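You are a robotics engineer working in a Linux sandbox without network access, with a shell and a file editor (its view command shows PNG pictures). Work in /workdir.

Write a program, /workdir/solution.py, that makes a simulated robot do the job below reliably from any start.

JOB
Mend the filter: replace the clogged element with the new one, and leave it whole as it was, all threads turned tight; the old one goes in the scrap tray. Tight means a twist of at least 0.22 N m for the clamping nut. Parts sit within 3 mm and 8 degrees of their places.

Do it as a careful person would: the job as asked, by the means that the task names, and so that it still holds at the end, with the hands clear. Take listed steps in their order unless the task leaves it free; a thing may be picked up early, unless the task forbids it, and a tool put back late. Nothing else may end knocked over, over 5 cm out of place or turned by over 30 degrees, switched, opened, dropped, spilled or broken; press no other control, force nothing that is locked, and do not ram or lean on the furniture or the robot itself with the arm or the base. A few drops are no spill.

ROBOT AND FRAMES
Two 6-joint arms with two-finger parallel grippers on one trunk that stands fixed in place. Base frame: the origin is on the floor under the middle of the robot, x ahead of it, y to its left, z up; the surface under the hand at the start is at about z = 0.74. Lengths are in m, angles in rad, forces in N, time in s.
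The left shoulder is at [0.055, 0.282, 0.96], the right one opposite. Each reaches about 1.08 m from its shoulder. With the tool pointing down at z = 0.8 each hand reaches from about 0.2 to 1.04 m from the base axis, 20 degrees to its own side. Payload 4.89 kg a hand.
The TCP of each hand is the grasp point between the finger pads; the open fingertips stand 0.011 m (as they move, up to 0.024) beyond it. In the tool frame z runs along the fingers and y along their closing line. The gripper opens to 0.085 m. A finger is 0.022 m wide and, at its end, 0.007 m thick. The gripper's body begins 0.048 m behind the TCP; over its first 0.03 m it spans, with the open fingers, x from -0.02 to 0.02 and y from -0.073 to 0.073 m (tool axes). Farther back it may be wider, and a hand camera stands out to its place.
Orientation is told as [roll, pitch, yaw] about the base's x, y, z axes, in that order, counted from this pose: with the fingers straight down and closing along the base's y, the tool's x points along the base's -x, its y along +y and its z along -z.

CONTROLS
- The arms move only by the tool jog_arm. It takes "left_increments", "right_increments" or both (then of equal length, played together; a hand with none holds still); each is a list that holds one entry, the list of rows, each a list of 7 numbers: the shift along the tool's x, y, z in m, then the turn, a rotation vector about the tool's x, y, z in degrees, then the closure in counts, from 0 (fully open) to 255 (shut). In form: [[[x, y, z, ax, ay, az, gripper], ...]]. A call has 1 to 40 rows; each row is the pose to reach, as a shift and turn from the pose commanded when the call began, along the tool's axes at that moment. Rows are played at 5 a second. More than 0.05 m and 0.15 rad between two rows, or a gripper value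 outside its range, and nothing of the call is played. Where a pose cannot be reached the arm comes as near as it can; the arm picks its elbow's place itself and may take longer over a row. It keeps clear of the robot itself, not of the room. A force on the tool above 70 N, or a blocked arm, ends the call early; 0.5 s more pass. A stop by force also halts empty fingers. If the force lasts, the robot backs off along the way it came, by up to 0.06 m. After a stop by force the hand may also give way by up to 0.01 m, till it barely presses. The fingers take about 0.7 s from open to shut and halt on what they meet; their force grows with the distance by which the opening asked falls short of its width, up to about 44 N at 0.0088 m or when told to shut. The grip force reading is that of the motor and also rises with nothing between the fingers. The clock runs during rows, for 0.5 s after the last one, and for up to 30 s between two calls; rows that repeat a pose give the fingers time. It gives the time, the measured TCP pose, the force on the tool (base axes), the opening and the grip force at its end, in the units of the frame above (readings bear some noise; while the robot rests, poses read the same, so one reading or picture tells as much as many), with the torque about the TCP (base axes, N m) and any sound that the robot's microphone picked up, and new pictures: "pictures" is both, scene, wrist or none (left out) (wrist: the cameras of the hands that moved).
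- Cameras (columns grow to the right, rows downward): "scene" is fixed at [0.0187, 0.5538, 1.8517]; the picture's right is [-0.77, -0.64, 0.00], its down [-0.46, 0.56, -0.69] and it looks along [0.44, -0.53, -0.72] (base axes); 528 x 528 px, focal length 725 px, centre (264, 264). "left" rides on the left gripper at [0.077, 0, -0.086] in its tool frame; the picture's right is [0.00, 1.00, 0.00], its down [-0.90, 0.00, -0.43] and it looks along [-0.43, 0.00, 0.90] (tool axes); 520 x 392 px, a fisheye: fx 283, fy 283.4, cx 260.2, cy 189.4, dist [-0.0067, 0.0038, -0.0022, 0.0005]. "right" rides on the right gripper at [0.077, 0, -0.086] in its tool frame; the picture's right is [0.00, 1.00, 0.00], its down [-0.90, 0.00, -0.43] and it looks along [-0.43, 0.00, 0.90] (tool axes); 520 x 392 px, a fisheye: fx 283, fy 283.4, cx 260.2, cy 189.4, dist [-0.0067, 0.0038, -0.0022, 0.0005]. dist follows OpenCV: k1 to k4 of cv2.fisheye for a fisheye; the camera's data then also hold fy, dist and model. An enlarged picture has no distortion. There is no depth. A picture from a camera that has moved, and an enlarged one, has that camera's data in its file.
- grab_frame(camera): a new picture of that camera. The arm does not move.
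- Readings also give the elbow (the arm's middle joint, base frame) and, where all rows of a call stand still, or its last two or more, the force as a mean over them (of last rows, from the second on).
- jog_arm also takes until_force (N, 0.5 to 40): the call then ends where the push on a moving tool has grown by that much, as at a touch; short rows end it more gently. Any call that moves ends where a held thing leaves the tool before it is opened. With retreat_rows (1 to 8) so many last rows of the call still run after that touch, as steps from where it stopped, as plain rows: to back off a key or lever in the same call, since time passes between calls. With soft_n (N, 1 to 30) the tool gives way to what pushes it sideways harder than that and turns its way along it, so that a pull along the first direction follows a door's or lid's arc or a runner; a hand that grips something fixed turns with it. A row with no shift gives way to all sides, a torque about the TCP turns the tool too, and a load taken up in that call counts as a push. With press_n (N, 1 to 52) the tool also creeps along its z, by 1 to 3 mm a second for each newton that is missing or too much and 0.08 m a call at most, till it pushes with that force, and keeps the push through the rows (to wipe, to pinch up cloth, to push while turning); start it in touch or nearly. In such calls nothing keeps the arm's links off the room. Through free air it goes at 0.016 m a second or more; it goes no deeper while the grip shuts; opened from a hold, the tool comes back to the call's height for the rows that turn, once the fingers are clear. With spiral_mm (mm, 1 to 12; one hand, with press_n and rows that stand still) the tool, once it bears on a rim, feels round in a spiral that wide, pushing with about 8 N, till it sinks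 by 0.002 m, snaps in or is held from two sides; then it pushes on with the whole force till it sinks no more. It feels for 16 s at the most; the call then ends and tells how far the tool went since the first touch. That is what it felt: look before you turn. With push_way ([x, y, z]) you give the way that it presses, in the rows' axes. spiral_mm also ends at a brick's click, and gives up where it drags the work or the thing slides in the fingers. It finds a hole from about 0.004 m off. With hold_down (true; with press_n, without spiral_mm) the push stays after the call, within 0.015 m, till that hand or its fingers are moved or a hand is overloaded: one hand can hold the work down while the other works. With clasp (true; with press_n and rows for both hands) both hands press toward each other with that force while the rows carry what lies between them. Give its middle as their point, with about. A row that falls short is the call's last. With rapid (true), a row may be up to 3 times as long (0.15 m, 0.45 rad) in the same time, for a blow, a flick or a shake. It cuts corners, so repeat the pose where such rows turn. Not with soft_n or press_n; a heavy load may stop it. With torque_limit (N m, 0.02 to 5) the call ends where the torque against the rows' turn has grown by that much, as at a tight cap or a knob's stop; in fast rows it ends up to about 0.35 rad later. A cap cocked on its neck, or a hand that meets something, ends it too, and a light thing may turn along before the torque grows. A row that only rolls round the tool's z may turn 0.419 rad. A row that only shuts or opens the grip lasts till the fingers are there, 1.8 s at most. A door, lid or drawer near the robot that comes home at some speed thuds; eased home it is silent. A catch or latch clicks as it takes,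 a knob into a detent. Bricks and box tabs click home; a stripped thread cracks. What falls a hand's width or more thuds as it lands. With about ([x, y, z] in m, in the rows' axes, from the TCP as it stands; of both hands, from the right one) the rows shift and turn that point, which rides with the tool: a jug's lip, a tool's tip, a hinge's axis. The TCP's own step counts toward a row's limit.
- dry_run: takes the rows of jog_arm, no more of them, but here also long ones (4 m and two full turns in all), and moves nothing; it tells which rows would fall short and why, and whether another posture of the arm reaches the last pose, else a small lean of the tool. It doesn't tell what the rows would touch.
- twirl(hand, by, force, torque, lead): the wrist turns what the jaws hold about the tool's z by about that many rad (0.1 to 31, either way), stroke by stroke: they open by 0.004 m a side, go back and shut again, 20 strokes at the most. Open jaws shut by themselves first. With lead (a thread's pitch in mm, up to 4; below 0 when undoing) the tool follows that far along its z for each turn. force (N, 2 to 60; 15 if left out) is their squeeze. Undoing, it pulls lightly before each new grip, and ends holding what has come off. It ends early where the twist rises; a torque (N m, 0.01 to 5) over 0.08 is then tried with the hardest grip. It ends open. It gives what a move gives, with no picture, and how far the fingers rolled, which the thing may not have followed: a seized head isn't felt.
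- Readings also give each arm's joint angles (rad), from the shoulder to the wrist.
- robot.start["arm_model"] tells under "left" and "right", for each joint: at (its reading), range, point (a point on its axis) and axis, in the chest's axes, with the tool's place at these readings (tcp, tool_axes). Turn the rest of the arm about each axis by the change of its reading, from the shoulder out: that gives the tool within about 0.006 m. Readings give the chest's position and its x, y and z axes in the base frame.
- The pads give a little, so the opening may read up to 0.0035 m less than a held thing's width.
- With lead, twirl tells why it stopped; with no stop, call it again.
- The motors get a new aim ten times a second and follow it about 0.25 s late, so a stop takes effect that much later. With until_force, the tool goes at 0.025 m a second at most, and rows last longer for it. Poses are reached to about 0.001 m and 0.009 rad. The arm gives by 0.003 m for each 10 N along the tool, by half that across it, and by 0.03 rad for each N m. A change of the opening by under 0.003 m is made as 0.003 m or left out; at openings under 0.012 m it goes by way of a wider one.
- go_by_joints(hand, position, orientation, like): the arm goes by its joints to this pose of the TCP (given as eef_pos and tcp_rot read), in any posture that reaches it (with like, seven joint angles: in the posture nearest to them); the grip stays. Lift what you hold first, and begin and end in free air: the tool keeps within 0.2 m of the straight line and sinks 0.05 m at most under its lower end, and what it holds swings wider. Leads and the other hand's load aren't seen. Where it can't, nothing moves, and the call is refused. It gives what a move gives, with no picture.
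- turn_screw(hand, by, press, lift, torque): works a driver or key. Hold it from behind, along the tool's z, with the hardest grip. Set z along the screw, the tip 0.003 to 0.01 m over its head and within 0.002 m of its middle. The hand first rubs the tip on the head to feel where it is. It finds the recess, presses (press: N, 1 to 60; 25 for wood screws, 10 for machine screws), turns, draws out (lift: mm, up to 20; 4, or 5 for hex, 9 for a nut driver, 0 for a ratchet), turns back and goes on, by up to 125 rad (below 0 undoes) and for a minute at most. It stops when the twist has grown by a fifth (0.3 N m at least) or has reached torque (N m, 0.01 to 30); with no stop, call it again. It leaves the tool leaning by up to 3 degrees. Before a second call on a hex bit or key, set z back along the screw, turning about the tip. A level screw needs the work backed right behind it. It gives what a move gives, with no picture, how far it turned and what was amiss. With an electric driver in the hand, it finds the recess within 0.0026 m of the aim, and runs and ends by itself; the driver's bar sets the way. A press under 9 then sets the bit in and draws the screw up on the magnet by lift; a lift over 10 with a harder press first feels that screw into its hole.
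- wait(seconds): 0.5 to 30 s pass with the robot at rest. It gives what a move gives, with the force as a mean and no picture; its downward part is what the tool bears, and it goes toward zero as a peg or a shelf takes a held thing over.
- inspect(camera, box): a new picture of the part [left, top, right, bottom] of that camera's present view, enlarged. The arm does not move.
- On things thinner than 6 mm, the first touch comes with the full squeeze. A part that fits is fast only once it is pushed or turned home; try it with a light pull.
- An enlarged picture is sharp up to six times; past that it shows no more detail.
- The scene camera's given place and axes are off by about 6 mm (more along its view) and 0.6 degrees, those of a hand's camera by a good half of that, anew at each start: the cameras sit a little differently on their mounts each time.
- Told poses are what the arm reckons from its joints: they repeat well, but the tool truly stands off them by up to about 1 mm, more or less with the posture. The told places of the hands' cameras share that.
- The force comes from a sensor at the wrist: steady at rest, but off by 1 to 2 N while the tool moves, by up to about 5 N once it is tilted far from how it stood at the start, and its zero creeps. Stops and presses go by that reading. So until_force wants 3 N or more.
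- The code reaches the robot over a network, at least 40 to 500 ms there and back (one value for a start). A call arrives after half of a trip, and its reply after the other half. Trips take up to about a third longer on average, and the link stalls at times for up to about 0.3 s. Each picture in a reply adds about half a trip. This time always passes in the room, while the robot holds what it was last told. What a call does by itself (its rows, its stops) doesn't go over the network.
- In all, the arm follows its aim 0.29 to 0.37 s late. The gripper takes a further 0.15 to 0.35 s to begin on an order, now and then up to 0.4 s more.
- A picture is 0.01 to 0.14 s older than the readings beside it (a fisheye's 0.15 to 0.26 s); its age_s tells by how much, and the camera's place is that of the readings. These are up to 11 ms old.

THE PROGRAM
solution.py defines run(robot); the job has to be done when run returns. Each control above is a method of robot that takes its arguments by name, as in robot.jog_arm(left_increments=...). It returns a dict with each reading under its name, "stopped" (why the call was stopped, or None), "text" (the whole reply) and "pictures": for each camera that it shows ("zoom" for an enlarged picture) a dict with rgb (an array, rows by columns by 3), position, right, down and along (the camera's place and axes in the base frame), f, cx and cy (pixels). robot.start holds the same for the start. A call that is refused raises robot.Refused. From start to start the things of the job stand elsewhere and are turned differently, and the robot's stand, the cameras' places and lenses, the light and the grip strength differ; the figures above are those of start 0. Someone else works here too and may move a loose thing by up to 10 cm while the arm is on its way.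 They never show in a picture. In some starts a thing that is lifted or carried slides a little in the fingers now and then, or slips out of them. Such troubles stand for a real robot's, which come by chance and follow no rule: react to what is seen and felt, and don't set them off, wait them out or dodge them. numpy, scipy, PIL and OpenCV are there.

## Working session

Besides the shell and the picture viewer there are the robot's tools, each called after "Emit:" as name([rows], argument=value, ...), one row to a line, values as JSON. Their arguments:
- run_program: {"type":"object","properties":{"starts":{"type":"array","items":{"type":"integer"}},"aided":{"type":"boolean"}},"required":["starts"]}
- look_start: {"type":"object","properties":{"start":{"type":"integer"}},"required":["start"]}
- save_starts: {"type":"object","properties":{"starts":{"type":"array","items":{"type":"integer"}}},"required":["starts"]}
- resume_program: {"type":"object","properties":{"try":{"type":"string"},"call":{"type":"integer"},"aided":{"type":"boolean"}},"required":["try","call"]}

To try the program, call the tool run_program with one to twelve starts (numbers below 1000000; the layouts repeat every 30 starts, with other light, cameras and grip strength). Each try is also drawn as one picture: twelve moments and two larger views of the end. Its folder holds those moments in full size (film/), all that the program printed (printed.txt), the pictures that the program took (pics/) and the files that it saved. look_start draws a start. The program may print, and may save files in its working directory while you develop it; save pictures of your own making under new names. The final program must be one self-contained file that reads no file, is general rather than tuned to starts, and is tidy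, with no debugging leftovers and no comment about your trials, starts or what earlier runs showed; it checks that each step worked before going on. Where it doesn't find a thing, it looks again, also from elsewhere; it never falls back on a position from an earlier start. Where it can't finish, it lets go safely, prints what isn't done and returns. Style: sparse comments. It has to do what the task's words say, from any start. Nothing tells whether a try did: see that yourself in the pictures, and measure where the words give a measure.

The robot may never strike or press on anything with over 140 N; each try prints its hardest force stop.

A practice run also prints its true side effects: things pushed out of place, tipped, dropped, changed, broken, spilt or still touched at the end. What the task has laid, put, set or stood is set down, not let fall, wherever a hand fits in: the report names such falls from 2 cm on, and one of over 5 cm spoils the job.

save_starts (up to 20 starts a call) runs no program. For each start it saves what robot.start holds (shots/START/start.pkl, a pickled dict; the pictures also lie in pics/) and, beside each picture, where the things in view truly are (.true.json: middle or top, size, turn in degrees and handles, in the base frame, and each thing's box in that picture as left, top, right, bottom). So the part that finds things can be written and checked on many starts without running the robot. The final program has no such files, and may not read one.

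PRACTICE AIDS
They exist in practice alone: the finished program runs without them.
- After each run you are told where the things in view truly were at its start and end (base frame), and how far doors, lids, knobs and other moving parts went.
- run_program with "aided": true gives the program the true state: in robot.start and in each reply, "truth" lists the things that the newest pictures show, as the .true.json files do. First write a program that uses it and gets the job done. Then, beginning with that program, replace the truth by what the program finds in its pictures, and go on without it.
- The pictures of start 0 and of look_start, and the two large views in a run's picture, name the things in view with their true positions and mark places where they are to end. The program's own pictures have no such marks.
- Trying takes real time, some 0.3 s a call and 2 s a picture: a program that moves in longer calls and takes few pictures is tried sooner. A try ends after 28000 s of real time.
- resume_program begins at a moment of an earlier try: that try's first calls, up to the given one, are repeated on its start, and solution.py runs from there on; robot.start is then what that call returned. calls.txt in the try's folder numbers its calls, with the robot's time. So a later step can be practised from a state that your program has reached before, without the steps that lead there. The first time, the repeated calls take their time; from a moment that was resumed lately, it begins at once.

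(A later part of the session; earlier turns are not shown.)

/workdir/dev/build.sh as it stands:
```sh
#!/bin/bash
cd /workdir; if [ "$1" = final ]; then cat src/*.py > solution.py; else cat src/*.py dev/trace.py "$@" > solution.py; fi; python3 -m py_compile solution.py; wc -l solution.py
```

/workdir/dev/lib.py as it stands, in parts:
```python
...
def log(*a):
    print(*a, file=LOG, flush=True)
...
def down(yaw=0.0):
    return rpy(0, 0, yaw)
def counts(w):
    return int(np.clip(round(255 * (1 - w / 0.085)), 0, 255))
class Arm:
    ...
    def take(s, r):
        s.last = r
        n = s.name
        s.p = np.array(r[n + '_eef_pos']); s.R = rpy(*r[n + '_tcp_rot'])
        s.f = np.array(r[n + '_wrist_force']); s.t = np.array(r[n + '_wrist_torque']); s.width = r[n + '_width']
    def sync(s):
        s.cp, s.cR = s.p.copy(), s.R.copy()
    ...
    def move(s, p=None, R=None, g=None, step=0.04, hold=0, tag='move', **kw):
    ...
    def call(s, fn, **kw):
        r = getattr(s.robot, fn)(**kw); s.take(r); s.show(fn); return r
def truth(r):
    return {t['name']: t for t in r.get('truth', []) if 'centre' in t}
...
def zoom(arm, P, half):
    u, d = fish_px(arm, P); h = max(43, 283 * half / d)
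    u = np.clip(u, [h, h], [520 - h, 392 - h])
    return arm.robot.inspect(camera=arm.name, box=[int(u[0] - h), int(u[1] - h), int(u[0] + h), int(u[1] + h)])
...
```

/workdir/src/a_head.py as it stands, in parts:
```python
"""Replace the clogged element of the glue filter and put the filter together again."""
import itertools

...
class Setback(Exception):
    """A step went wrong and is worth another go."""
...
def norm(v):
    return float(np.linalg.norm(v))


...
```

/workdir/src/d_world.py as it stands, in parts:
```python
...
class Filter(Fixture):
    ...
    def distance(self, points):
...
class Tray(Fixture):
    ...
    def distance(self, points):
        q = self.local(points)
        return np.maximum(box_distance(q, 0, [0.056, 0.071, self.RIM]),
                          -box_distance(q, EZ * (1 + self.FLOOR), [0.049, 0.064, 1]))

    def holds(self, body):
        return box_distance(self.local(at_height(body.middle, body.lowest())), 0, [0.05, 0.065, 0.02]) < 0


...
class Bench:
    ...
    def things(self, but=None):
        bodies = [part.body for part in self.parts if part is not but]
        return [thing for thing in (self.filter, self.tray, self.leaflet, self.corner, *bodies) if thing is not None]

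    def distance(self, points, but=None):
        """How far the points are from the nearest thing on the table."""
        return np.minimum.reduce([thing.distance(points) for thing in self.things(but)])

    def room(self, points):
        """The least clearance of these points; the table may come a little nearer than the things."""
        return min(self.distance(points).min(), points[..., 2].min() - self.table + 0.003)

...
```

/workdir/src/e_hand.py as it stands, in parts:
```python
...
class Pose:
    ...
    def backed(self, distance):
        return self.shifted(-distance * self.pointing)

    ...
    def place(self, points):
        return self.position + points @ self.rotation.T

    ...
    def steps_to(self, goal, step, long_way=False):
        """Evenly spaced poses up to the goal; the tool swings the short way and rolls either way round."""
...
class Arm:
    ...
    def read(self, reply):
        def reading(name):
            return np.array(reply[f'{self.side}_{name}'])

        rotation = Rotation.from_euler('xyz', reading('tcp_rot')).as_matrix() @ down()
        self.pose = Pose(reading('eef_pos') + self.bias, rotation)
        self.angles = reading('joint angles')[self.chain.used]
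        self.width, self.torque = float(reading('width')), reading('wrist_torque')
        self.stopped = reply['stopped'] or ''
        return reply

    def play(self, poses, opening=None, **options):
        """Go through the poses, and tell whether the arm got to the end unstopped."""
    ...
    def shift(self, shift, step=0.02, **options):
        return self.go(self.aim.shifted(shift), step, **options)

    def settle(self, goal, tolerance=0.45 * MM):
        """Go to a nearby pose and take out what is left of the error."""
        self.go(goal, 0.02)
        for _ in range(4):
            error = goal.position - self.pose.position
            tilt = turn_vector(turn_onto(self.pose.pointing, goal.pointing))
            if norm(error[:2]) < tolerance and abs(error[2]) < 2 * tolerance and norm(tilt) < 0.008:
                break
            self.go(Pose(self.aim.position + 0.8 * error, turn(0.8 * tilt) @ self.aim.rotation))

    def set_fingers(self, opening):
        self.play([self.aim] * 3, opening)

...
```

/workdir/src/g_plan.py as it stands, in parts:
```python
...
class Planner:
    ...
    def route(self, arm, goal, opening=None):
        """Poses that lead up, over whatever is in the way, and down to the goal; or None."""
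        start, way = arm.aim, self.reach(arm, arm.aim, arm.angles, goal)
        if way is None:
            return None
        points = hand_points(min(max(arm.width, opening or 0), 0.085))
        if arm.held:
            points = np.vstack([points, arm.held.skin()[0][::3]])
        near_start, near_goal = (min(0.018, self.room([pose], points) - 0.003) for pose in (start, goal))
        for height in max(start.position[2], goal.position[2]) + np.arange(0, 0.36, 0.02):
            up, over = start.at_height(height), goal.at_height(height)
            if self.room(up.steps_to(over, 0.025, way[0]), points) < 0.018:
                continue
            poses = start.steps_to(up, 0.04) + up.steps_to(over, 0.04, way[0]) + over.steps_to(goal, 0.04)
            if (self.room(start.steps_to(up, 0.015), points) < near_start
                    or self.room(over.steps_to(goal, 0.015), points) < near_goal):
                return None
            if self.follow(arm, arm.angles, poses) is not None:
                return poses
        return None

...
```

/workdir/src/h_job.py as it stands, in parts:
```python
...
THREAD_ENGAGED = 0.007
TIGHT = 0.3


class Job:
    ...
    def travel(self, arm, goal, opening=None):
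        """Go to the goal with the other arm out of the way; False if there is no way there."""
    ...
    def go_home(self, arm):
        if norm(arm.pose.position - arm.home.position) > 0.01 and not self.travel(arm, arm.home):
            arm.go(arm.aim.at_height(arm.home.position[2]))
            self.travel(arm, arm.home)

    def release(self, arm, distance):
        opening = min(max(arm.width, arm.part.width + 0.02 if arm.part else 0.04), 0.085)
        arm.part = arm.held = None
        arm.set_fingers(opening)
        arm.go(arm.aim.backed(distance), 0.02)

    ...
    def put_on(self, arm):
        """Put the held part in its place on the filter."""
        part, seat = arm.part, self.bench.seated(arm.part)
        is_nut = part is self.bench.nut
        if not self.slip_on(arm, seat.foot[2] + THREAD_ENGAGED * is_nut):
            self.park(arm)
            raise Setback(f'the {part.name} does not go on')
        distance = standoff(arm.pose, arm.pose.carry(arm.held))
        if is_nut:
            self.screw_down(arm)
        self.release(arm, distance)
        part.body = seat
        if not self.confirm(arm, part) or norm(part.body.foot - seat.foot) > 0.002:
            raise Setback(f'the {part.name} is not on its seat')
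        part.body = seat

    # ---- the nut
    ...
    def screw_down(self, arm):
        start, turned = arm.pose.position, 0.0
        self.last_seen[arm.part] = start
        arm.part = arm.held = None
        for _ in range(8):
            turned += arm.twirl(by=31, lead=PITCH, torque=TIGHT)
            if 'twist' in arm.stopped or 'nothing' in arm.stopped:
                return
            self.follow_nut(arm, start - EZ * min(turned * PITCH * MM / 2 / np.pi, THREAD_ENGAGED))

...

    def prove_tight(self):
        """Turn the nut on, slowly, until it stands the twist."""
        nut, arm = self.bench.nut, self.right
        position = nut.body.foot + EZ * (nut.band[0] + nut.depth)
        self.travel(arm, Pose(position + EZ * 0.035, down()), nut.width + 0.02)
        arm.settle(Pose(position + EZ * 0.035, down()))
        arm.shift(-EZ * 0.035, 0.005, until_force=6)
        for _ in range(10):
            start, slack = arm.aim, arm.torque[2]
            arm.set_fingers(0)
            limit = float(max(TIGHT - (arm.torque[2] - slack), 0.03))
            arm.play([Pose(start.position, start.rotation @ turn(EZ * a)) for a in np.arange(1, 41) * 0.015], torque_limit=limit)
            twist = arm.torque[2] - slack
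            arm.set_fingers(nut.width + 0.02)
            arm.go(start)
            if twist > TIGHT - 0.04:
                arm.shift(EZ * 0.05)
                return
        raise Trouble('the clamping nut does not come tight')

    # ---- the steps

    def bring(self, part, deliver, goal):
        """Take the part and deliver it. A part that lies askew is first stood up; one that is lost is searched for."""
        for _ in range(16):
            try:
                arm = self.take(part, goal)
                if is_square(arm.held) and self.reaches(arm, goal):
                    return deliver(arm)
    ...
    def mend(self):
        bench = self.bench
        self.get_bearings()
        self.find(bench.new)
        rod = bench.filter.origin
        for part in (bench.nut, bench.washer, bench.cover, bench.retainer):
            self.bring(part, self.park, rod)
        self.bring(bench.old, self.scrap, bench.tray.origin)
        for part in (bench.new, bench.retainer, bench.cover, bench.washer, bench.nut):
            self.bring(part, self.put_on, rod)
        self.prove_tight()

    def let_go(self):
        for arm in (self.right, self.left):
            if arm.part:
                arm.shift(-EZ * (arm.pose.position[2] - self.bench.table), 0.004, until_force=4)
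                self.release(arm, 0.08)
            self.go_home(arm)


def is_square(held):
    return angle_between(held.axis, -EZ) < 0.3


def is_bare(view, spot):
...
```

```bash
cd /workdir && cat runs/020_start1/log.txt | sed 's/, / /g; s/  */ /g' | cut -c1-160
```

```text
open rot 0.0 w 0.0612 ff 0.0 Tz [0.02 0.02 0.02 0.01 0.01 0.02] mean 0.017 sdx 0.04 (-90.0 [0.595 0.04 0.897])
grip 0.037 rot 0.0 w 0.0374 ff 1.2 Tz [0.01 0.02 0.01 0.02 0.02 0.02] mean 0.017 sdx 0.04 (-90.0 [0.595 0.04 0.897])
grip 0.034 rot 0.0 w 0.0378 ff 20.7 Tz [0.02 0. 0.02 0.02 0.02 0.03] mean 0.018 sdx 0.03 (-90.0 [0.595 0.04 0.897])
grip 0.031 rot 0.0 w 0.0378 ff 38.7 Tz [0.03 0.03 0.02 0.02 0.03 0.03] mean 0.027 sdx 0.02 (-90.0 [0.595 0.04 0.897])
grip 0.028 rot 0.0 w 0.0378 ff 38.8 Tz [0.01 0.02 0.01 0.02 0.02 0.02] mean 0.017 sdx 0.04 (-90.0 [0.595 0.04 0.897])
grip 0.0 rot 0.0 w 0.0378 ff 38.9 Tz [0.02 0.02 0.03 0.02 0.02 0.02] mean 0.022 sdx 0.03 (-90.0 [0.595 0.04 0.897])
long time: 149.9
left_eef_pos: [0.4198 0.42 1.1197]
left_tcp_rot: [0.002 -0.003 -0.002]
left_wrist_force: [0.2 0.0 0.2]
left_mean force: [0.23 -0.15 0.23]
left_wrist_torque: [0.01 0.04 0.01]
left_width: 0.085
left_finger_force: 0.0
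left_joint angles: [-0.382 -0.382 0.0 1.936 1.557 1.573 -0.382]
left_elbow: [-0.085 0.3541 1.3542]
right_eef_pos: [0.594 0.04 0.9128]
right_tcp_rot: [0.002 0.003 0.0]
right_wrist_force: [-1.1 -2.8 1.0]
right_mean force: [-1.05 -2.87 0.8]
right_wrist_torque: [-0.03 -0.01 0.01]
right_width: 0.0378
right_finger_force: 38.4
right_joint angles: [0.518 0.585 0.0 1.407 1.988 1.567 0.518]
right_elbow: [0.26 -0.2978 1.3149]
chest position: [-0.0 -0.0002 0.96]
chest axes: [[1.0 0.0 0.0] [0.0 1.0 0.0001] [0.0 -0.0001 1.0]]
loosen rot 0.028 w 0.0378 ff 38.4 Tz [-0.04 -0.03 -0.04 -0.03] mean -0.035 sdx 0.03 (-88.0 [0.595 0.04 0.897])
loosen rot 0.058 w 0.0378 ff 38.2 Tz [-0.04 -0.03 -0.02 -0.03] mean -0.030 sdx 0.01 (-87.0 [0.595 0.04 0.897])
loosen rot 0.085 w 0.0378 ff 38.9 Tz [-0.04 -0.04 -0.03 -0.03] mean -0.035 sdx 0.01 (-85.0 [0.595 0.04 0.897])
loosen rot 0.12 w 0.0378 ff 38.8 Tz [-0.04 -0.02 -0.03 -0.04] mean -0.033 sdx 0.01 (-83.0 [0.595 0.04 0.897])
loosen rot 0.148 w 0.0378 ff 38.8 Tz [-0.03 -0.02 -0.02 -0.03] mean -0.025 sdx 0.02 (-81.0 [0.595 0.04 0.897])
loosen rot 0.176 w 0.0378 ff 38.5 Tz [-0.03 -0.02 -0.03 -0.02] mean -0.025 sdx 0.02 (-80.0 [0.595 0.04 0.897])
loosen rot 0.208 w 0.0378 ff 38.6 Tz [-0.03 -0.03 -0.03 -0.03] mean -0.030 sdx 0.01 (-78.0 [0.595 0.04 0.897])
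loosen rot 0.237 w 0.0378 ff 38.4 Tz [-0.02 -0.02 -0.02 -0.01] mean -0.017 sdx 0.03 (-76.0 [0.595 0.04 0.897])
loosen rot 0.269 w 0.0378 ff 39.2 Tz [-0.04 -0.02 -0.02 -0.02] mean -0.025 sdx 0.02 (-75.0 [0.595 0.04 0.897])
loosen rot 0.297 w 0.0378 ff 37.9 Tz [-0.02 -0.02 -0.02 -0.01] mean -0.017 sdx 0.01 (-73.0 [0.595 0.04 0.897])
loosen rot 0.328 w 0.0378 ff 38.2 Tz [-0.02 -0.01 -0.01 0. ] mean -0.010 sdx 0.03 (-71.0 [0.595 0.04 0.897])
loosen rot 0.358 w 0.0378 ff 38.5 Tz [-0.03 -0.02 -0.02 -0.01] mean -0.020 sdx 0.02 (-70.0 [0.595 0.04 0.897])
loosen rot 0.508 w 0.0378 ff 38.8 Tz [-0.02 -0.01 -0.01 0. ] mean -0.010 sdx 0.01 (-61.0 [0.595 0.04 0.898])
loosen rot 0.656 w 0.0378 ff 38.3 Tz [-0.02 -0.03 -0.02 -0.02] mean -0.023 sdx 0.03 (-52.0 [0.595 0.04 0.898])
loosen rot 0.806 w 0.0378 ff 38.4 Tz [-0.02 -0.02 -0.02 -0.01] mean -0.017 sdx 0.01 (-44.0 [0.595 0.04 0.898])
loosen rot 0.96 w 0.0378 ff 38.3 Tz [-0.03 -0.03 -0.03 -0.03] mean -0.030 sdx 0.01 (-35.0 [0.595 0.04 0.898])
tighten rot 0.813 w 0.0378 ff 38.3 Tz [0.05 0.04 0.05 0.04] mean 0.045 sdx 0.04 (-43.0 [0.595 0.04 0.898])
tighten rot 0.661 w 0.0378 ff 38.4 Tz [0.05 0.06 0.05 0.04] mean 0.050 sdx 0.01 (-52.0 [0.595 0.04 0.898])
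tighten rot 0.514 w 0.0378 ff 38.5 Tz [0.04 0.03 0.03 0.02] mean 0.030 sdx 0.01 (-61.0 [0.595 0.04 0.898])
tighten rot 0.48 w 0.0378 ff 38.7 Tz [0.03 0.03 0.03 0.03] mean 0.030 sdx 0.03 (-62.0 [0.595 0.04 0.898])
tighten rot 0.454 w 0.0378 ff 38.3 Tz [0.04 0.04 0.04 0.04] mean 0.040 sdx 0.02 (-64.0 [0.595 0.04 0.898])
tighten rot 0.424 w 0.0378 ff 38.5 Tz [0.04 0.04 0.04 0.04] mean 0.040 sdx 0.03 (-66.0 [0.595 0.04 0.898])
tighten rot 0.394 w 0.0378 ff 38.4 Tz [0.04 0.03 0.03 0.03] mean 0.033 sdx 0.02 (-67.0 [0.595 0.04 0.897])
tighten rot 0.365 w 0.0378 ff 39.0 Tz [0.03 0.03 0.03 0.03] mean 0.030 sdx 0.01 (-69.0 [0.595 0.04 0.897])
tighten rot 0.332 w 0.0378 ff 38.6 Tz [0.03 0.02 0.03 0.02] mean 0.025 sdx 0.02 (-71.0 [0.595 0.04 0.897])
tighten rot 0.3 w 0.0378 ff 39.2 Tz [0.03 0.02 0.03 0.03] mean 0.028 sdx 0.03 (-73.0 [0.595 0.04 0.897])
tighten rot 0.274 w 0.0378 ff 38.5 Tz [0.04 0.03 0.03 0.03] mean 0.033 sdx 0.02 (-74.0 [0.595 0.04 0.897])
tighten rot 0.242 w 0.0378 ff 38.3 Tz [0.03 0.03 0.03 0.04] mean 0.033 sdx 0.03 (-76.0 [0.595 0.04 0.897])
tighten rot 0.209 w 0.0378 ff 38.4 Tz [0.03 0.03 0.02 0.02] mean 0.025 sdx 0.00 (-78.0 [0.595 0.04 0.897])
tighten rot 0.185 w 0.0378 ff 38.7 Tz [0.04 0.04 0.04 0.04] mean 0.040 sdx 0.01 (-79.0 [0.595 0.04 0.897])
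tighten rot 0.154 w 0.0378 ff 38.4 Tz [0.05 0.06 0.05 0.05] mean 0.053 sdx 0.01 (-81.0 [0.595 0.04 0.897])
tighten rot 0.118 w 0.0378 ff 38.8 Tz [0.04 0.05 0.04 0.04] mean 0.043 sdx 0.03 (-83.0 [0.595 0.04 0.897])
tighten rot 0.093 w 0.0378 ff 38.1 Tz [0.07 0.06 0.06 0.06] mean 0.062 sdx 0.02 (-85.0 [0.595 0.04 0.897])
tighten rot 0.063 w 0.0378 ff 38.5 Tz [0.06 0.06 0.06 0.05] mean 0.057 sdx 0.02 (-86.0 [0.595 0.04 0.897])
tighten rot 0.035 w 0.0378 ff 38.8 Tz [0.06 0.06 0.07 0.06] mean 0.062 sdx 0.02 (-88.0 [0.595 0.04 0.897])
tighten rot 0.0 w 0.0378 ff 38.5 Tz [0.06 0.05 0.05 0.05] mean 0.053 sdx 0.04 (-90.0 [0.595 0.04 0.897])
tighten rot -0.025 w 0.0378 ff 39.0 Tz [0.07 0.07 0.07 0.07] mean 0.070 sdx 0.03 (-91.0 [0.595 0.04 0.897])
tighten rot -0.059 w 0.0378 ff 38.5 Tz [0.08 0.07 0.06 0.06] mean 0.068 sdx 0.04 (-93.0 [0.595 0.04 0.897])
tighten rot -0.084 w 0.0378 ff 38.9 Tz [0.09 0.08 0.08 0.11] mean 0.090 sdx 0.03 (-95.0 [0.595 0.04 0.897])
tighten rot -0.122 w 0.0378 ff 38.4 Tz [0.09 0.13 0.04 0. ] mean 0.065 sdx 0.27 (-97.0 [0.595 0.04 0.897])
tighten rot -0.146 w 0.0378 ff 38.7 Tz [ 0.12 -0.01 0.02 0.09] mean 0.055 sdx 0.28 (-98.0 [0.595 0.04 0.897])
tighten rot -0.178 w 0.0378 ff 38.2 Tz [ 0.2 0. 0.11 -0.03] mean 0.070 sdx 0.44 (-100.0 [0.595 0.04 0.897])
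tighten rot -0.206 w 0.0378 ff 38.8 Tz [0.17 0.02 0.07 0.1 ] mean 0.090 sdx 0.30 (-101.0 [0.595 0.04 0.897])
```

```bash
cd /workdir && cat dev/lib.py > solution.py && cat >> solution.py <<'E'
def run(robot):
    R = Arm(robot, 'right')
    c = np.array([0.595, 0.04])
    def yaw():
        r = zoom(R, [*c, 0.89], 0.03); t = truth(r).get('clamping nut', {}); return t.get('yaw'), t.get('centre')
    R.show = lambda tag: None
    def turn(a, **kw):
        return R.move(R=R.cR @ Rot.from_rotvec([0, 0, a]).as_matrix(), **kw)
    def slow(a, lim, n=40):
        rows = [[0, 0, 0, 0, 0, float(np.degrees(a * k / n)), 255] for k in range(1, n + 1)]
        r = robot.jog_arm(right_increments=[rows], torque_limit=lim); R.take(r); R.sync()
        log('slow', a, lim, 'rot', r['right_tcp_rot'][2], 'T', r['right_wrist_torque'], (r['stopped'] or '')[:50], yaw())
    R.move(g=255, hold=3)
    for lim in (0.05, 0.08, 0.12, 0.16, 0.2, 0.25):
        slow(-0.2, lim, 20)
        if not R.last['stopped']: break
    for lim in (0.05, 0.08, 0.12, 0.16, 0.2, 0.25, 0.3, 0.4, 0.5):
        R.move(R=down(0.3), hold=1); log('back', R.last['right_wrist_torque'], yaw())
        slow(0.8, lim)
    for tq in (0.15, 0.22, 0.3, 0.4, 0.6):
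        R.move(g=255, hold=3)
        turn(-1.0, hold=1); log('back', R.last['right_tcp_rot'], yaw())
        r = R.call('twirl', hand='right', by=3.0, force=30, lead=1.25, torque=tq); R.sync()
        log('twirl', tq, r['time'], r['stopped'], r.get('fingers rolled'), r.get('strokes'), yaw())
        R.move([0.5943, 0.04, 0.9125], g=counts(0.056)); R.move(R=down(R.last['right_tcp_rot'][2] / 2)); R.move(R=down(0), hold=1)
E
```

```text
(no output)
```

Emit:
resume_program(try="runs/019_start1", call=38, aided=true)

```text
start 1: the program ran to its end; ended at 297 s after 83 calls; force stops 0; side effects: none; picture: runs/021_start1/film.png
truly, at the start (base frame, m): new element middle [0.523, 0.095, 0.772], turned 150.0 degrees; filter cover middle [0.595, 0.04, 0.829], turned -90.0 degrees; sealing washer middle [0.595, 0.04, 0.88], turned -90.0 degrees; clamping nut middle [0.595, 0.04, 0.897], turned -90.0 degrees; scrap tray top [0.625, -0.2, 0.744], turned -90.0 degrees; leaflet middle [0.779, 0.124, 0.873], turned -83.0 degrees; scrap tray middle [0.625, -0.2, 0.757], turned -90.0 degrees
truly, at the end (base frame, m): new element middle [0.523, 0.095, 0.772], turned 150.0 degrees; filter cover middle [0.595, 0.04, 0.829], turned -90.0 degrees; sealing washer middle [0.595, 0.04, 0.88], turned -91.0 degrees; clamping nut middle [0.595, 0.04, 0.897], turned -121.0 degrees; scrap tray top [0.625, -0.2, 0.744], turned -90.0 degrees; leaflet middle [0.779, 0.124, 0.873], turned -83.0 degrees; scrap tray middle [0.625, -0.2, 0.757], turned -90.0 degrees; round coil middle [0.555, 0.629, 0.758], turned -90.0 degrees
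```

```bash
cd /workdir && cat runs/021_start1/log.txt | sed 's/, / /g; s/  */ /g' | cut -c1-160
```

```text
slow -0.2 0.05 rot 0.007 T [-0.12 -0.02 0.12] stopped in row 3 (right hand): the torque grew by (-90.0 [0.595 0.04 0.897])
slow -0.2 0.08 rot 0.014 T [-0.07 0.03 0.11] stopped in row 3 (right hand): the torque grew by (-89.0 [0.595 0.04 0.897])
slow -0.2 0.12 rot 0.206 T [-0.11 -0.05 -0.01] (-78.0 [0.595 0.04 0.897])
back [0.02 0.14 0.0] (-72.0 [0.595 0.04 0.897])
slow 0.8 0.05 rot 0.197 T [-0.05 0.03 0.05] stopped in row 6 (right hand): the torque grew by (-79.0 [0.595 0.04 0.897])
back [-0.08 -0.03 -0.02] (-73.0 [0.595 0.04 0.897])
slow 0.8 0.08 rot 0.159 T [-0.06 -0.03 -0.04] stopped in row 9 (right hand): the torque grew by (-81.0 [0.595 0.04 0.897])
back [-0.01 -0.04 -0.01] (-73.0 [0.595 0.04 0.897])
slow 0.8 0.12 rot 0.044 T [-0.09 0.02 0.08] stopped in row 14 (right hand): the torque grew by (-87.0 [0.595 0.04 0.897])
back [-0.11 -0.02 0.01] (-73.0 [0.595 0.04 0.897])
slow 0.8 0.16 rot -0.089 T [-0.05 -0.05 -0.14] stopped in row 21 (right hand): the torque grew by (-95.0 [0.595 0.04 0.897])
back [-0.05 0.03 0.02] (-73.0 [0.595 0.04 0.897])
slow 0.8 0.2 rot -0.138 T [0.18 0.05 -0.15] stopped in row 23 (right hand): the torque grew by (-98.0 [0.595 0.04 0.897])
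back [0.25 -0.05 -0.01] (-73.0 [0.595 0.04 0.897])
slow 0.8 0.25 rot -0.197 T [-0.42 0.06 -0.03] stopped in row 26 (right hand): the torque grew by (-101.0 [0.595 0.04 0.897])
back [-0.08 -0.09 0.01] (-72.0 [0.595 0.04 0.897])
slow 0.8 0.3 rot -0.228 T [-0.35 0.19 -0.12] stopped in row 28 (right hand): the torque grew by (-103.0 [0.595 0.04 0.897])
back [0.06 0.07 -0.01] (-72.0 [0.595 0.04 0.897])
slow 0.8 0.4 rot -0.353 T [0.11 0.09 -0.21] stopped in row 34 (right hand): the torque grew by (-109.0 [0.595 0.04 0.897])
back [-0.1 -0.02 0.06] (-71.0 [0.595 0.04 0.897])
slow 0.8 0.5 rot -0.464 T [-0.2 0.17 -0.14] stopped in row 40 (right hand): the torque grew by (-114.0 [0.595 0.04 0.897])
back [-0.003 0.0 0.538] (-56.0 [0.595 0.04 0.898])
twirl 0.15 203.3 the twist at the wrist rose to the torque asked for 0.524 2 (-101.0 [0.595 0.04 0.897])
back [-0.003 0.0 0.996] (-44.0 [0.595 0.04 0.898])
twirl 0.22 226.8 the twist at the wrist rose to the torque asked for 0.803 2 (-115.0 [0.595 0.04 0.897])
back [-0.004 0.002 1.004] (-57.0 [0.595 0.04 0.898])
twirl 0.3 248.6 the twist at the wrist rose to the torque asked for 0.698 2 (-107.0 [0.595 0.04 0.897])
back [0.0 0.002 1.005] (-50.0 [0.595 0.04 0.898])
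twirl 0.4 272.2 the twist at the wrist rose to the torque asked for 1.414 3 (-129.0 [0.595 0.04 0.897])
back [0.0 0.005 1.002] (-92.0 [0.595 0.04 0.897])
twirl 0.6 293.6 the twist at the wrist rose to the torque asked for 0.332 2 (-121.0 [0.595 0.04 0.897])
```

```bash
cd /workdir && cat > dev/ed.py <<'E'
def sub(f,a,b):
    f='src/'+{'a':'a_head','b':'b_shapes','c':'c_view','d':'d_world','e':'e_hand','f':'f_fit','g':'g_plan','h':'h_job'}.get(f,f)+'.py'
    s=open(f).read(); assert s.count(a)==1,(f,a,s.count(a)); open(f,'w').write(s.replace(a,b))
def between(f,a,b,new):
    f='src/'+{'a':'a_head','b':'b_shapes','c':'c_view','d':'d_world','e':'e_hand','f':'f_fit','g':'g_plan','h':'h_job'}.get(f,f)+'.py'
    s=open(f).read(); assert s.count(a)==1,(f,a,s.count(a)); i=s.index(a); j=s.index(b,i+len(a)) if b else len(s)
    open(f,'w').write(s[:i]+new+s[j:])
E
python3 - <<'E'
exec(open('dev/ed.py').read())
sub('e','''    def settle(self''','''    def roll(self, angle, rows, **options):
        start = self.aim
        return self.play([Pose(start.position, start.rotation @ turn(EZ * angle * (row + 1) / rows))
                          for row in range(rows)], **options)

    def settle(self''')
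sub('e',"self.width, self.torque = float(reading('width')), reading('wrist_torque')","self.width = float(reading('width'))")
sub('h','TIGHT = 0.3\n','SNUG = 0.15\nTWISTS = (0.55, 0.35)\n')
sub('h','torque=TIGHT)','torque=SNUG)')
between('h','    def prove_tight','    # ---- the steps','''    def tighten(self, arm):
        """Ease the nut, so that the twist is measured from rest, and turn it home slowly; False if it never holds."""
        nut = self.bench.nut
        grip = Pose(nut.body.foot + EZ * (nut.band[0] + nut.depth), down(0.4))
        if not self.travel(arm, grip.backed(0.035), nut.width + 0.02):
            return False
        arm.settle(grip.backed(0.035))
        arm.shift(-EZ * 0.035, 0.005, until_force=6)
        arm.set_fingers(0)
        arm.roll(-0.4, 5)
        # A weak grip slides before it reaches the first twist, and then still proves the second.
        tight = any(not arm.roll(1.2, 40, torque_limit=twist) and 'torque' in arm.stopped for twist in TWISTS)
        self.release(arm, 0.05)
        return tight

''')
sub('h','''        part.body = seat

    # ---- the nut''','''        part.body = seat
        if is_nut and not self.tighten(arm):
            raise Setback('the clamping nut does not come tight')

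    # ---- the nut''')
sub('h','''        self.prove_tight()
''','')
sub('h',"opening = min(max(arm.width, arm.part.width + 0.02 if arm.part else 0.04), 0.085)","opening = min(arm.width + 0.02, 0.085) if arm.grip == 255 else arm.width")
between('h','    def let_go','def is_square','''    def let_go(self):
        for arm in self.arms:
            with contextlib.suppress(Setback, self.robot.Refused):
                if arm.part:
                    arm.shift(-EZ * (arm.pose.position[2] - self.bench.table), 0.004, until_force=4)
                    self.release(arm, 0.08)
            arm.part = arm.held = None
            with contextlib.suppress(Setback, self.robot.Refused):
                self.go_home(arm)


''')
sub('a','import itertools','import contextlib\nimport itertools')
sub('g','''            if self.room(up.steps_to(over, 0.025, way[0]), points) < 0.018:
                continue
''','''            swept = np.array([pose.place(points) for pose in up.steps_to(over, 0.025, way[0])])
            low = swept[..., 2].min() < self.bench.table + COVER.height + 0.01
            if self.bench.room(swept) < 0.018 or low and norm(over.position - up.position) > 0.03:
                continue
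''')
sub('d','''        return np.minimum.reduce([thing.distance(points) for thing in self.things(but)])
''','''        return np.minimum.reduce([np.ones(points.shape[:-1])] + [thing.distance(points) for thing in self.things(but)])
''')
E
dev/build.sh
```

```text
1493 solution.py
```

Emit:
run_program(starts=[0,2,3,5,9,13,20,23,24,27,6,29], aided=true)

```text
start 0: the program ran to its end; ended at 838 s after 246 calls; force stops 0; side effects: none; picture: runs/022_start0/film.png
truly, at the start (base frame, m): new element middle [0.669, 0.113, 0.772], turned 125.0 degrees; filter cover middle [0.595, -0.01, 0.829], turned -90.0 degrees; sealing washer middle [0.595, -0.01, 0.88], turned -90.0 degrees; clamping nut middle [0.595, -0.01, 0.897], turned -90.0 degrees; scrap tray top [0.625, -0.25, 0.744], turned -90.0 degrees; scrap tray middle [0.625, -0.25, 0.757], turned -90.0 degrees
truly, at the end (base frame, m): new element middle [0.595, -0.01, 0.82], turned 125.0 degrees; filter cover middle [0.595, -0.01, 0.829], turned -97.0 degrees; sealing washer middle [0.594, -0.01, 0.88], turned -89.0 degrees; clamping nut middle [0.595, -0.01, 0.897], turned 59.0 degrees; clogged element middle [0.626, -0.248, 0.776], turned -99.0 degrees; scrap tray top [0.625, -0.25, 0.744], turned -90.0 degrees; round coil middle [0.555, 0.579, 0.758], turned -90.0 degrees; scrap tray middle [0.625, -0.25, 0.757], turned -90.0 degrees
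Trying again: the sealing washer is not on its seat.
The filter is mended.

start 2: the program ran to its end; ended at 823 s after 228 calls; force stops 0; side effects: none; picture: runs/022_start2/film.png
truly, at the start (base frame, m): new element middle [0.677, 0.203, 0.772], turned 61.0 degrees; filter cover middle [0.645, 0.04, 0.829], turned -90.0 degrees; sealing washer middle [0.645, 0.04, 0.88], turned -90.0 degrees; clamping nut middle [0.645, 0.04, 0.897], turned -90.0 degrees; scrap tray top [0.675, -0.2, 0.744], turned -90.0 degrees; scrap tray middle [0.675, -0.2, 0.757], turned -90.0 degrees
truly, at the end (base frame, m): new element middle [0.645, 0.041, 0.82], turned 61.0 degrees; filter cover middle [0.644, 0.04, 0.829], turned -96.0 degrees; sealing washer middle [0.644, 0.041, 0.88], turned -80.0 degrees; clamping nut middle [0.645, 0.04, 0.897], turned -123.0 degrees; clogged element middle [0.677, -0.202, 0.776], turned -87.0 degrees; scrap tray top [0.675, -0.2, 0.744], turned -90.0 degrees
The filter is mended.

start 3: the program ran to its end; ended at 856 s after 228 calls; force stops 0; side effects: none; picture: runs/022_start3/film.png
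truly, at the start (base frame, m): new element middle [0.631, 0.174, 0.772], turned -177.0 degrees; filter cover middle [0.695, 0.04, 0.829], turned -90.0 degrees; clamping nut middle [0.695, 0.04, 0.897], turned -90.0 degrees; scrap tray top [0.725, -0.2, 0.744], turned -90.0 degrees
truly, at the end (base frame, m): new element middle [0.695, 0.04, 0.82], turned -177.0 degrees; filter cover middle [0.696, 0.04, 0.829], turned -99.0 degrees; sealing washer middle [0.695, 0.039, 0.88], turned -89.0 degrees; clamping nut middle [0.695, 0.04, 0.897], turned -103.0 degrees; clogged element middle [0.727, -0.203, 0.776], turned -87.0 degrees; scrap tray top [0.725, -0.2, 0.744], turned -90.0 degrees
The filter is mended.

start 5: the program ran to its end; ended at 849 s after 213 calls; force stops 0; side effects: none; picture: runs/022_start5/film.png
truly, at the start (base frame, m): new element middle [0.608, 0.128, 0.772], turned 128.0 degrees; filter cover middle [0.645, -0.01, 0.829], turned -90.0 degrees; sealing washer middle [0.645, -0.01, 0.88], turned -90.0 degrees; clamping nut middle [0.645, -0.01, 0.897], turned -90.0 degrees; scrap tray top [0.675, -0.25, 0.744], turned -90.0 degrees; scrap tray middle [0.675, -0.25, 0.757], turned -90.0 degrees
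truly, at the end (base frame, m): new element middle [0.645, -0.011, 0.82], turned 128.0 degrees; filter cover middle [0.645, -0.01, 0.829], turned -84.0 degrees; sealing washer middle [0.644, -0.01, 0.88], turned -82.0 degrees; clamping nut middle [0.645, -0.01, 0.897], turned -105.0 degrees; clogged element middle [0.677, -0.253, 0.776], turned -91.0 degrees; scrap tray top [0.675, -0.25, 0.744], turned -90.0 degrees; round coil middle [0.605, 0.579, 0.758], turned -90.0 degrees
The filter is mended.

start 9: the program ran to its end; ended at 784 s after 222 calls; force stops 0; side effects: none; picture: runs/022_start9/film.png
truly, at the start (base frame, m): new element middle [0.492, 0.047, 0.772], turned -67.0 degrees; filter cover middle [0.595, -0.06, 0.829], turned -90.0 degrees; sealing washer middle [0.595, -0.06, 0.88], turned -90.0 degrees; clamping nut middle [0.595, -0.06, 0.897], turned -90.0 degrees; scrap tray top [0.625, -0.3, 0.744], turned -90.0 degrees; scrap tray middle [0.625, -0.3, 0.757], turned -90.0 degrees
truly, at the end (base frame, m): new element middle [0.595, -0.06, 0.82], turned -68.0 degrees; filter cover middle [0.595, -0.06, 0.829], turned -87.0 degrees; sealing washer middle [0.594, -0.06, 0.88], turned -92.0 degrees; clamping nut middle [0.595, -0.06, 0.897], turned -104.0 degrees; clogged element middle [0.627, -0.302, 0.776], turned -88.0 degrees; scrap tray top [0.625, -0.3, 0.744], turned -90.0 degrees; round coil middle [0.555, 0.529, 0.758], turned -90.0 degrees; scrap tray middle [0.625, -0.3, 0.757], turned -90.0 degrees
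The filter is mended.

start 13: the program ran to its end; ended at 799 s after 235 calls; force stops 0; side effects: none; picture: runs/022_start13/film.png
truly, at the start (base frame, m): new element middle [0.507, 0.002, 0.772], turned 17.0 degrees; filter cover middle [0.595, 0.04, 0.829], turned -90.0 degrees; sealing washer middle [0.595, 0.04, 0.88], turned -90.0 degrees; clamping nut middle [0.595, 0.04, 0.897], turned -90.0 degrees; scrap tray top [0.625, -0.2, 0.744], turned -90.0 degrees; scrap tray middle [0.625, -0.2, 0.757], turned -90.0 degrees
truly, at the end (base frame, m): new element middle [0.595, 0.04, 0.82], turned 17.0 degrees; filter cover middle [0.595, 0.04, 0.829], turned -85.0 degrees; sealing washer middle [0.595, 0.041, 0.88], turned -87.0 degrees; clamping nut middle [0.595, 0.04, 0.897], turned 71.0 degrees; clogged element middle [0.626, -0.201, 0.776], turned -96.0 degrees; scrap tray top [0.625, -0.2, 0.744], turned -90.0 degrees; round coil middle [0.555, 0.629, 0.758], turned -90.0 degrees; scrap tray middle [0.625, -0.2, 0.757], turned -90.0 degrees
The filter is mended.

start 20: the program ran to its end; ended at 905 s after 250 calls; force stops 0; side effects: none; picture: runs/022_start20/film.png
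truly, at the start (base frame, m): new element middle [0.674, 0.13, 0.772], turned 91.0 degrees; filter cover middle [0.595, 0.04, 0.829], turned -90.0 degrees; sealing washer middle [0.595, 0.04, 0.88], turned -90.0 degrees; clamping nut middle [0.595, 0.04, 0.897], turned -90.0 degrees; scrap tray top [0.625, -0.2, 0.744], turned -90.0 degrees; scrap tray middle [0.625, -0.2, 0.757], turned -90.0 degrees; leaflet middle [0.817, 0.131, 0.873], turned -93.0 degrees
truly, at the end (base frame, m): new element middle [0.595, 0.041, 0.82], turned 95.0 degrees; filter cover middle [0.595, 0.04, 0.829], turned -83.0 degrees; sealing washer middle [0.594, 0.04, 0.88], turned -77.0 degrees; clamping nut middle [0.595, 0.04, 0.897], turned -106.0 degrees; clogged element middle [0.627, -0.202, 0.776], turned -84.0 degrees; scrap tray top [0.625, -0.2, 0.744], turned -90.0 degrees; round coil middle [0.555, 0.629, 0.758], turned -90.0 degrees; scrap tray middle [0.625, -0.2, 0.757], turned -90.0 degrees
The filter is mended.

start 23: the program ran to its end; ended at 16 s after 2 calls; force stops 0; side effects: none; picture: runs/022_start23/film.png
truly, at the start (base frame, m): new element middle [0.853, 0.172, 0.772], turned 141.0 degrees; filter cover middle [0.745, -0.01, 0.829], turned -90.0 degrees; sealing washer middle [0.745, -0.01, 0.88], turned -90.0 degrees; clamping nut middle [0.745, -0.01, 0.897], turned -90.0 degrees; scrap tray top [0.775, -0.25, 0.744], turned -90.0 degrees; scrap tray middle [0.775, -0.25, 0.757], turned -90.0 degrees
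truly, at the end (base frame, m): new element middle [0.853, 0.172, 0.772], turned 141.0 degrees; filter cover middle [0.745, -0.01, 0.829], turned -90.0 degrees; sealing washer middle [0.745, -0.01, 0.88], turned -90.0 degrees; clamping nut middle [0.745, -0.01, 0.897], turned -90.0 degrees; scrap tray top [0.775, -0.25, 0.744], turned -90.0 degrees
Not done: the left hand cannot make out the filter.

start 24: the program ran to its end; ended at 854 s after 223 calls; force stops 0; side effects: none; picture: runs/022_start24/film.png
truly, at the start (base frame, m): new element middle [0.654, 0.193, 0.772], turned -93.0 degrees; filter cover middle [0.595, 0.04, 0.829], turned -90.0 degrees; sealing washer middle [0.595, 0.04, 0.88], turned -90.0 degrees; clamping nut middle [0.595, 0.04, 0.897], turned -90.0 degrees; scrap tray top [0.625, -0.2, 0.744], turned -90.0 degrees; scrap tray middle [0.625, -0.2, 0.757], turned -90.0 degrees; leaflet middle [0.824, 0.032, 0.873], turned -89.0 degrees
truly, at the end (base frame, m): new element middle [0.595, 0.04, 0.82], turned -96.0 degrees; filter cover middle [0.595, 0.041, 0.829], turned -92.0 degrees; sealing washer middle [0.595, 0.041, 0.88], turned -91.0 degrees; clamping nut middle [0.595, 0.04, 0.897], turned -102.0 degrees; clogged element middle [0.626, -0.199, 0.776], turned -101.0 degrees; scrap tray top [0.625, -0.2, 0.744], turned -90.0 degrees; round coil middle [0.555, 0.629, 0.758], turned -90.0 degrees; scrap tray middle [0.625, -0.2, 0.757], turned -90.0 degrees
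The filter is mended.

start 27: the program ran to its end; ended at 892 s after 267 calls; force stops 0; side effects: none; picture: runs/022_start27/film.png
truly, at the start (base frame, m): new element middle [0.551, 0.203, 0.772], turned -85.0 degrees; filter cover middle [0.595, -0.06, 0.829], turned -90.0 degrees; sealing washer middle [0.595, -0.06, 0.88], turned -90.0 degrees; clamping nut middle [0.595, -0.06, 0.897], turned -90.0 degrees; scrap tray top [0.625, -0.3, 0.744], turned -90.0 degrees; scrap tray middle [0.625, -0.3, 0.757], turned -90.0 degrees
truly, at the end (base frame, m): new element middle [0.595, -0.06, 0.82], turned -82.0 degrees; filter cover middle [0.595, -0.06, 0.829], turned -97.0 degrees; sealing washer middle [0.596, -0.06, 0.88], turned -84.0 degrees; clamping nut middle [0.595, -0.06, 0.897], turned -116.0 degrees; clogged element middle [0.626, -0.302, 0.776], turned -88.0 degrees; scrap tray top [0.625, -0.3, 0.744], turned -90.0 degrees; round coil middle [0.555, 0.529, 0.758], turned -90.0 degrees; scrap tray middle [0.625, -0.3, 0.757], turned -90.0 degrees
Trying again: the sealing washer does not go on.
The filter is mended.

start 6: the program ran to its end; ended at 803 s after 225 calls; force stops 0; side effects: none; picture: runs/022_start6/film.png
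truly, at the start (base frame, m): new element middle [0.774, 0.294, 0.772], turned -109.0 degrees; filter cover middle [0.695, 0.04, 0.829], turned -90.0 degrees; sealing washer middle [0.695, 0.04, 0.88], turned -90.0 degrees; clamping nut middle [0.695, 0.04, 0.897], turned -90.0 degrees; scrap tray top [0.725, -0.2, 0.744], turned -90.0 degrees; scrap tray middle [0.725, -0.2, 0.757], turned -90.0 degrees
truly, at the end (base frame, m): new element middle [0.695, 0.04, 0.82], turned -109.0 degrees; filter cover middle [0.695, 0.04, 0.829], turned -91.0 degrees; sealing washer middle [0.694, 0.04, 0.88], turned -89.0 degrees; clamping nut middle [0.695, 0.04, 0.897], turned -125.0 degrees; clogged element middle [0.728, -0.202, 0.776], turned -86.0 degrees; scrap tray top [0.725, -0.2, 0.744], turned -90.0 degrees
The filter is mended.

start 29: the program ran to its end; ended at 392 s after 72 calls; force stops 0; side effects: none; picture: runs/022_start29/film.png
truly, at the start (base frame, m): new element middle [0.655, 0.182, 0.772], turned -55.0 degrees; filter cover middle [0.595, 0.04, 0.829], turned -90.0 degrees; sealing washer middle [0.595, 0.04, 0.88], turned -90.0 degrees; clamping nut middle [0.595, 0.04, 0.897], turned -90.0 degrees; scrap tray top [0.625, -0.2, 0.744], turned -90.0 degrees; scrap tray middle [0.625, -0.2, 0.757], turned -90.0 degrees; leaflet middle [0.828, -0.011, 0.873], turned -82.0 degrees
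truly, at the end (base frame, m): new element middle [0.655, 0.182, 0.772], turned -55.0 degrees; filter cover middle [0.595, 0.04, 0.829], turned -90.0 degrees; sealing washer middle [0.595, 0.04, 0.88], turned -90.0 degrees; clamping nut middle [0.445, -0.001, 0.752], turned 99.0 degrees; scrap tray top [0.625, -0.2, 0.744], turned -90.0 degrees; round coil middle [0.555, 0.629, 0.758], turned -90.0 degrees; scrap tray middle [0.625, -0.2, 0.757], turned -90.0 degrees
Not done: no hand can get at the sealing washer.
```

```bash
cd /workdir; for s in 0 2 3 5 9 13 20 24 27 6; do echo "== $s"; grep 'see_held clamping' runs/022_start$s/log.txt | tail -1 | sed 's/.*TRUE//'; grep 'fit clamping' runs/022_start$s/log.txt | tail -1| sed 's/.*TRUE//'; grep -B1 'torque_limit' runs/022_start$s/log.txt | sed 's/.*n=/n=/; s/ p \[[^]]*\]//; s/F \[[^]]*\]//' | cut -c1-130; done
```

```text
== 0
 [0.595, -0.01, 0.938] tilt 1 yaw 84.0 [0.3s]
 [0.595, -0.01, 0.897] tilt 0 yaw 76.0 [0.1s]
n=5 g=255  rot [-0.003, -0.002, 0.805]  T [0.18, 0.17, 0.0] w 0.0376  
n=40 g=255 {'torque_limit': 0.55} rot [0.0, 0.0, 0.037]  T [-0.47, 0.01, -0.17] w 0.0373 stopped in row 27 (right hand): the torqu
== 2
 [0.644, 0.04, 0.938] tilt 0 yaw -98.0 [0.3s]
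 [0.645, 0.04, 0.897] tilt 0 yaw -108.0 [0.1s]
n=5 g=255  rot [0.0, -0.002, 0.801]  T [-0.3, -0.3, -0.03] w 0.0377  
n=40 g=255 {'torque_limit': 0.55} rot [-0.002, -0.002, -0.017]  T [-0.11, -0.15, -0.4] w 0.0374 stopped in row 29 (right hand): th
== 3
 [0.695, 0.038, 0.938] tilt 2 yaw -79.0 [0.2s]
 [0.695, 0.04, 0.897] tilt 0 yaw -85.0 [0.1s]
n=5 g=255  rot [0.003, -0.002, 0.803]  T [-0.09, 0.0, -0.03] w 0.0377  
n=40 g=255 {'torque_limit': 0.55} rot [0.002, 0.002, -0.035]  T [0.11, -0.06, -0.45] w 0.0372 stopped in row 30 (right hand): the 
== 5
 [0.644, -0.011, 0.938] tilt 0 yaw -81.0 [0.2s]
 [0.645, -0.01, 0.897] tilt 0 yaw -89.0 [0.1s]
n=5 g=255  rot [0.002, 0.0, 0.794]  T [-0.12, -0.11, -0.05] w 0.038  
n=40 g=255 {'torque_limit': 0.55} rot [0.0, 0.002, 0.063]  T [0.17, -0.02, -0.19] w 0.0376 stopped in row 26 (right hand): the tor
== 9
 [0.595, -0.059, 0.938] tilt 0 yaw -79.0 [0.3s]
 [0.595, -0.06, 0.897] tilt 0 yaw -90.0 [0.1s]
n=5 g=255  rot [0.001, 0.002, 0.796]  T [0.05, 0.15, -0.05] w 0.0376  
n=40 g=255 {'torque_limit': 0.55} rot [0.0, 0.002, -0.04]  T [-0.3, 0.08, 0.11] w 0.0372 stopped in row 29 (right hand): the torqu
== 13
 [0.595, 0.04, 0.939] tilt 0 yaw 95.0 [0.2s]
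 [0.595, 0.04, 0.897] tilt 0 yaw 82.0 [0.1s]
n=5 g=255  rot [-0.004, 0.0, 0.799]  T [0.07, -0.02, -0.04] w 0.0376  
n=40 g=255 {'torque_limit': 0.55} rot [-0.003, 0.002, 0.175]  T [-0.01, -0.05, -0.22] w 0.0376 stopped in row 22 (right hand): the
== 20
 [0.593, 0.041, 0.939] tilt 1 yaw -82.0 [0.2s]
 [0.595, 0.04, 0.897] tilt 0 yaw -91.0 [0.1s]
n=5 g=255  rot [-0.004, -0.005, 0.798]  T [-0.11, -0.07, 0.0] w 0.0376  
n=40 g=255 {'torque_limit': 0.55} rot [-0.003, -0.005, 0.104]  T [-0.05, -0.04, -0.09] w 0.0376 stopped in row 25 (right hand): th
== 24
 [0.595, 0.04, 0.936] tilt 0 yaw -78.0 [0.2s]
 [0.595, 0.04, 0.897] tilt 0 yaw -87.0 [0.1s]
n=5 g=255  rot [-0.003, 0.0, 0.798]  T [-0.02, 0.17, -0.05] w 0.0375  
n=40 g=255 {'torque_limit': 0.55} rot [-0.001, 0.002, -0.028]  T [-0.19, -0.15, -0.13] w 0.0372 stopped in row 29 (right hand): th
== 27
 [0.595, -0.06, 0.939] tilt 1 yaw -91.0 [0.2s]
 [0.595, -0.06, 0.897] tilt 0 yaw -99.0 [0.1s]
n=5 g=255  rot [-0.005, -0.004, 0.797]  T [-0.01, 0.14, -0.04] w 0.0374  
n=40 g=255 {'torque_limit': 0.55} rot [-0.006, -0.002, 0.088]  T [-0.23, 0.15, -0.47] w 0.0374 stopped in row 26 (right hand): the
== 6
 [0.695, 0.041, 0.939] tilt 0 yaw -101.0 [0.3s]
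 [0.695, 0.04, 0.897] tilt 0 yaw -109.0 [0.1s]
n=5 g=255  rot [-0.007, 0.002, 0.799]  T [-0.06, -0.09, -0.04] w 0.0375  
n=40 g=255 {'torque_limit': 0.55} rot [-0.003, 0.002, -0.044]  T [-0.11, 0.09, -0.23] w 0.0372 stopped in row 30 (right hand): the
```

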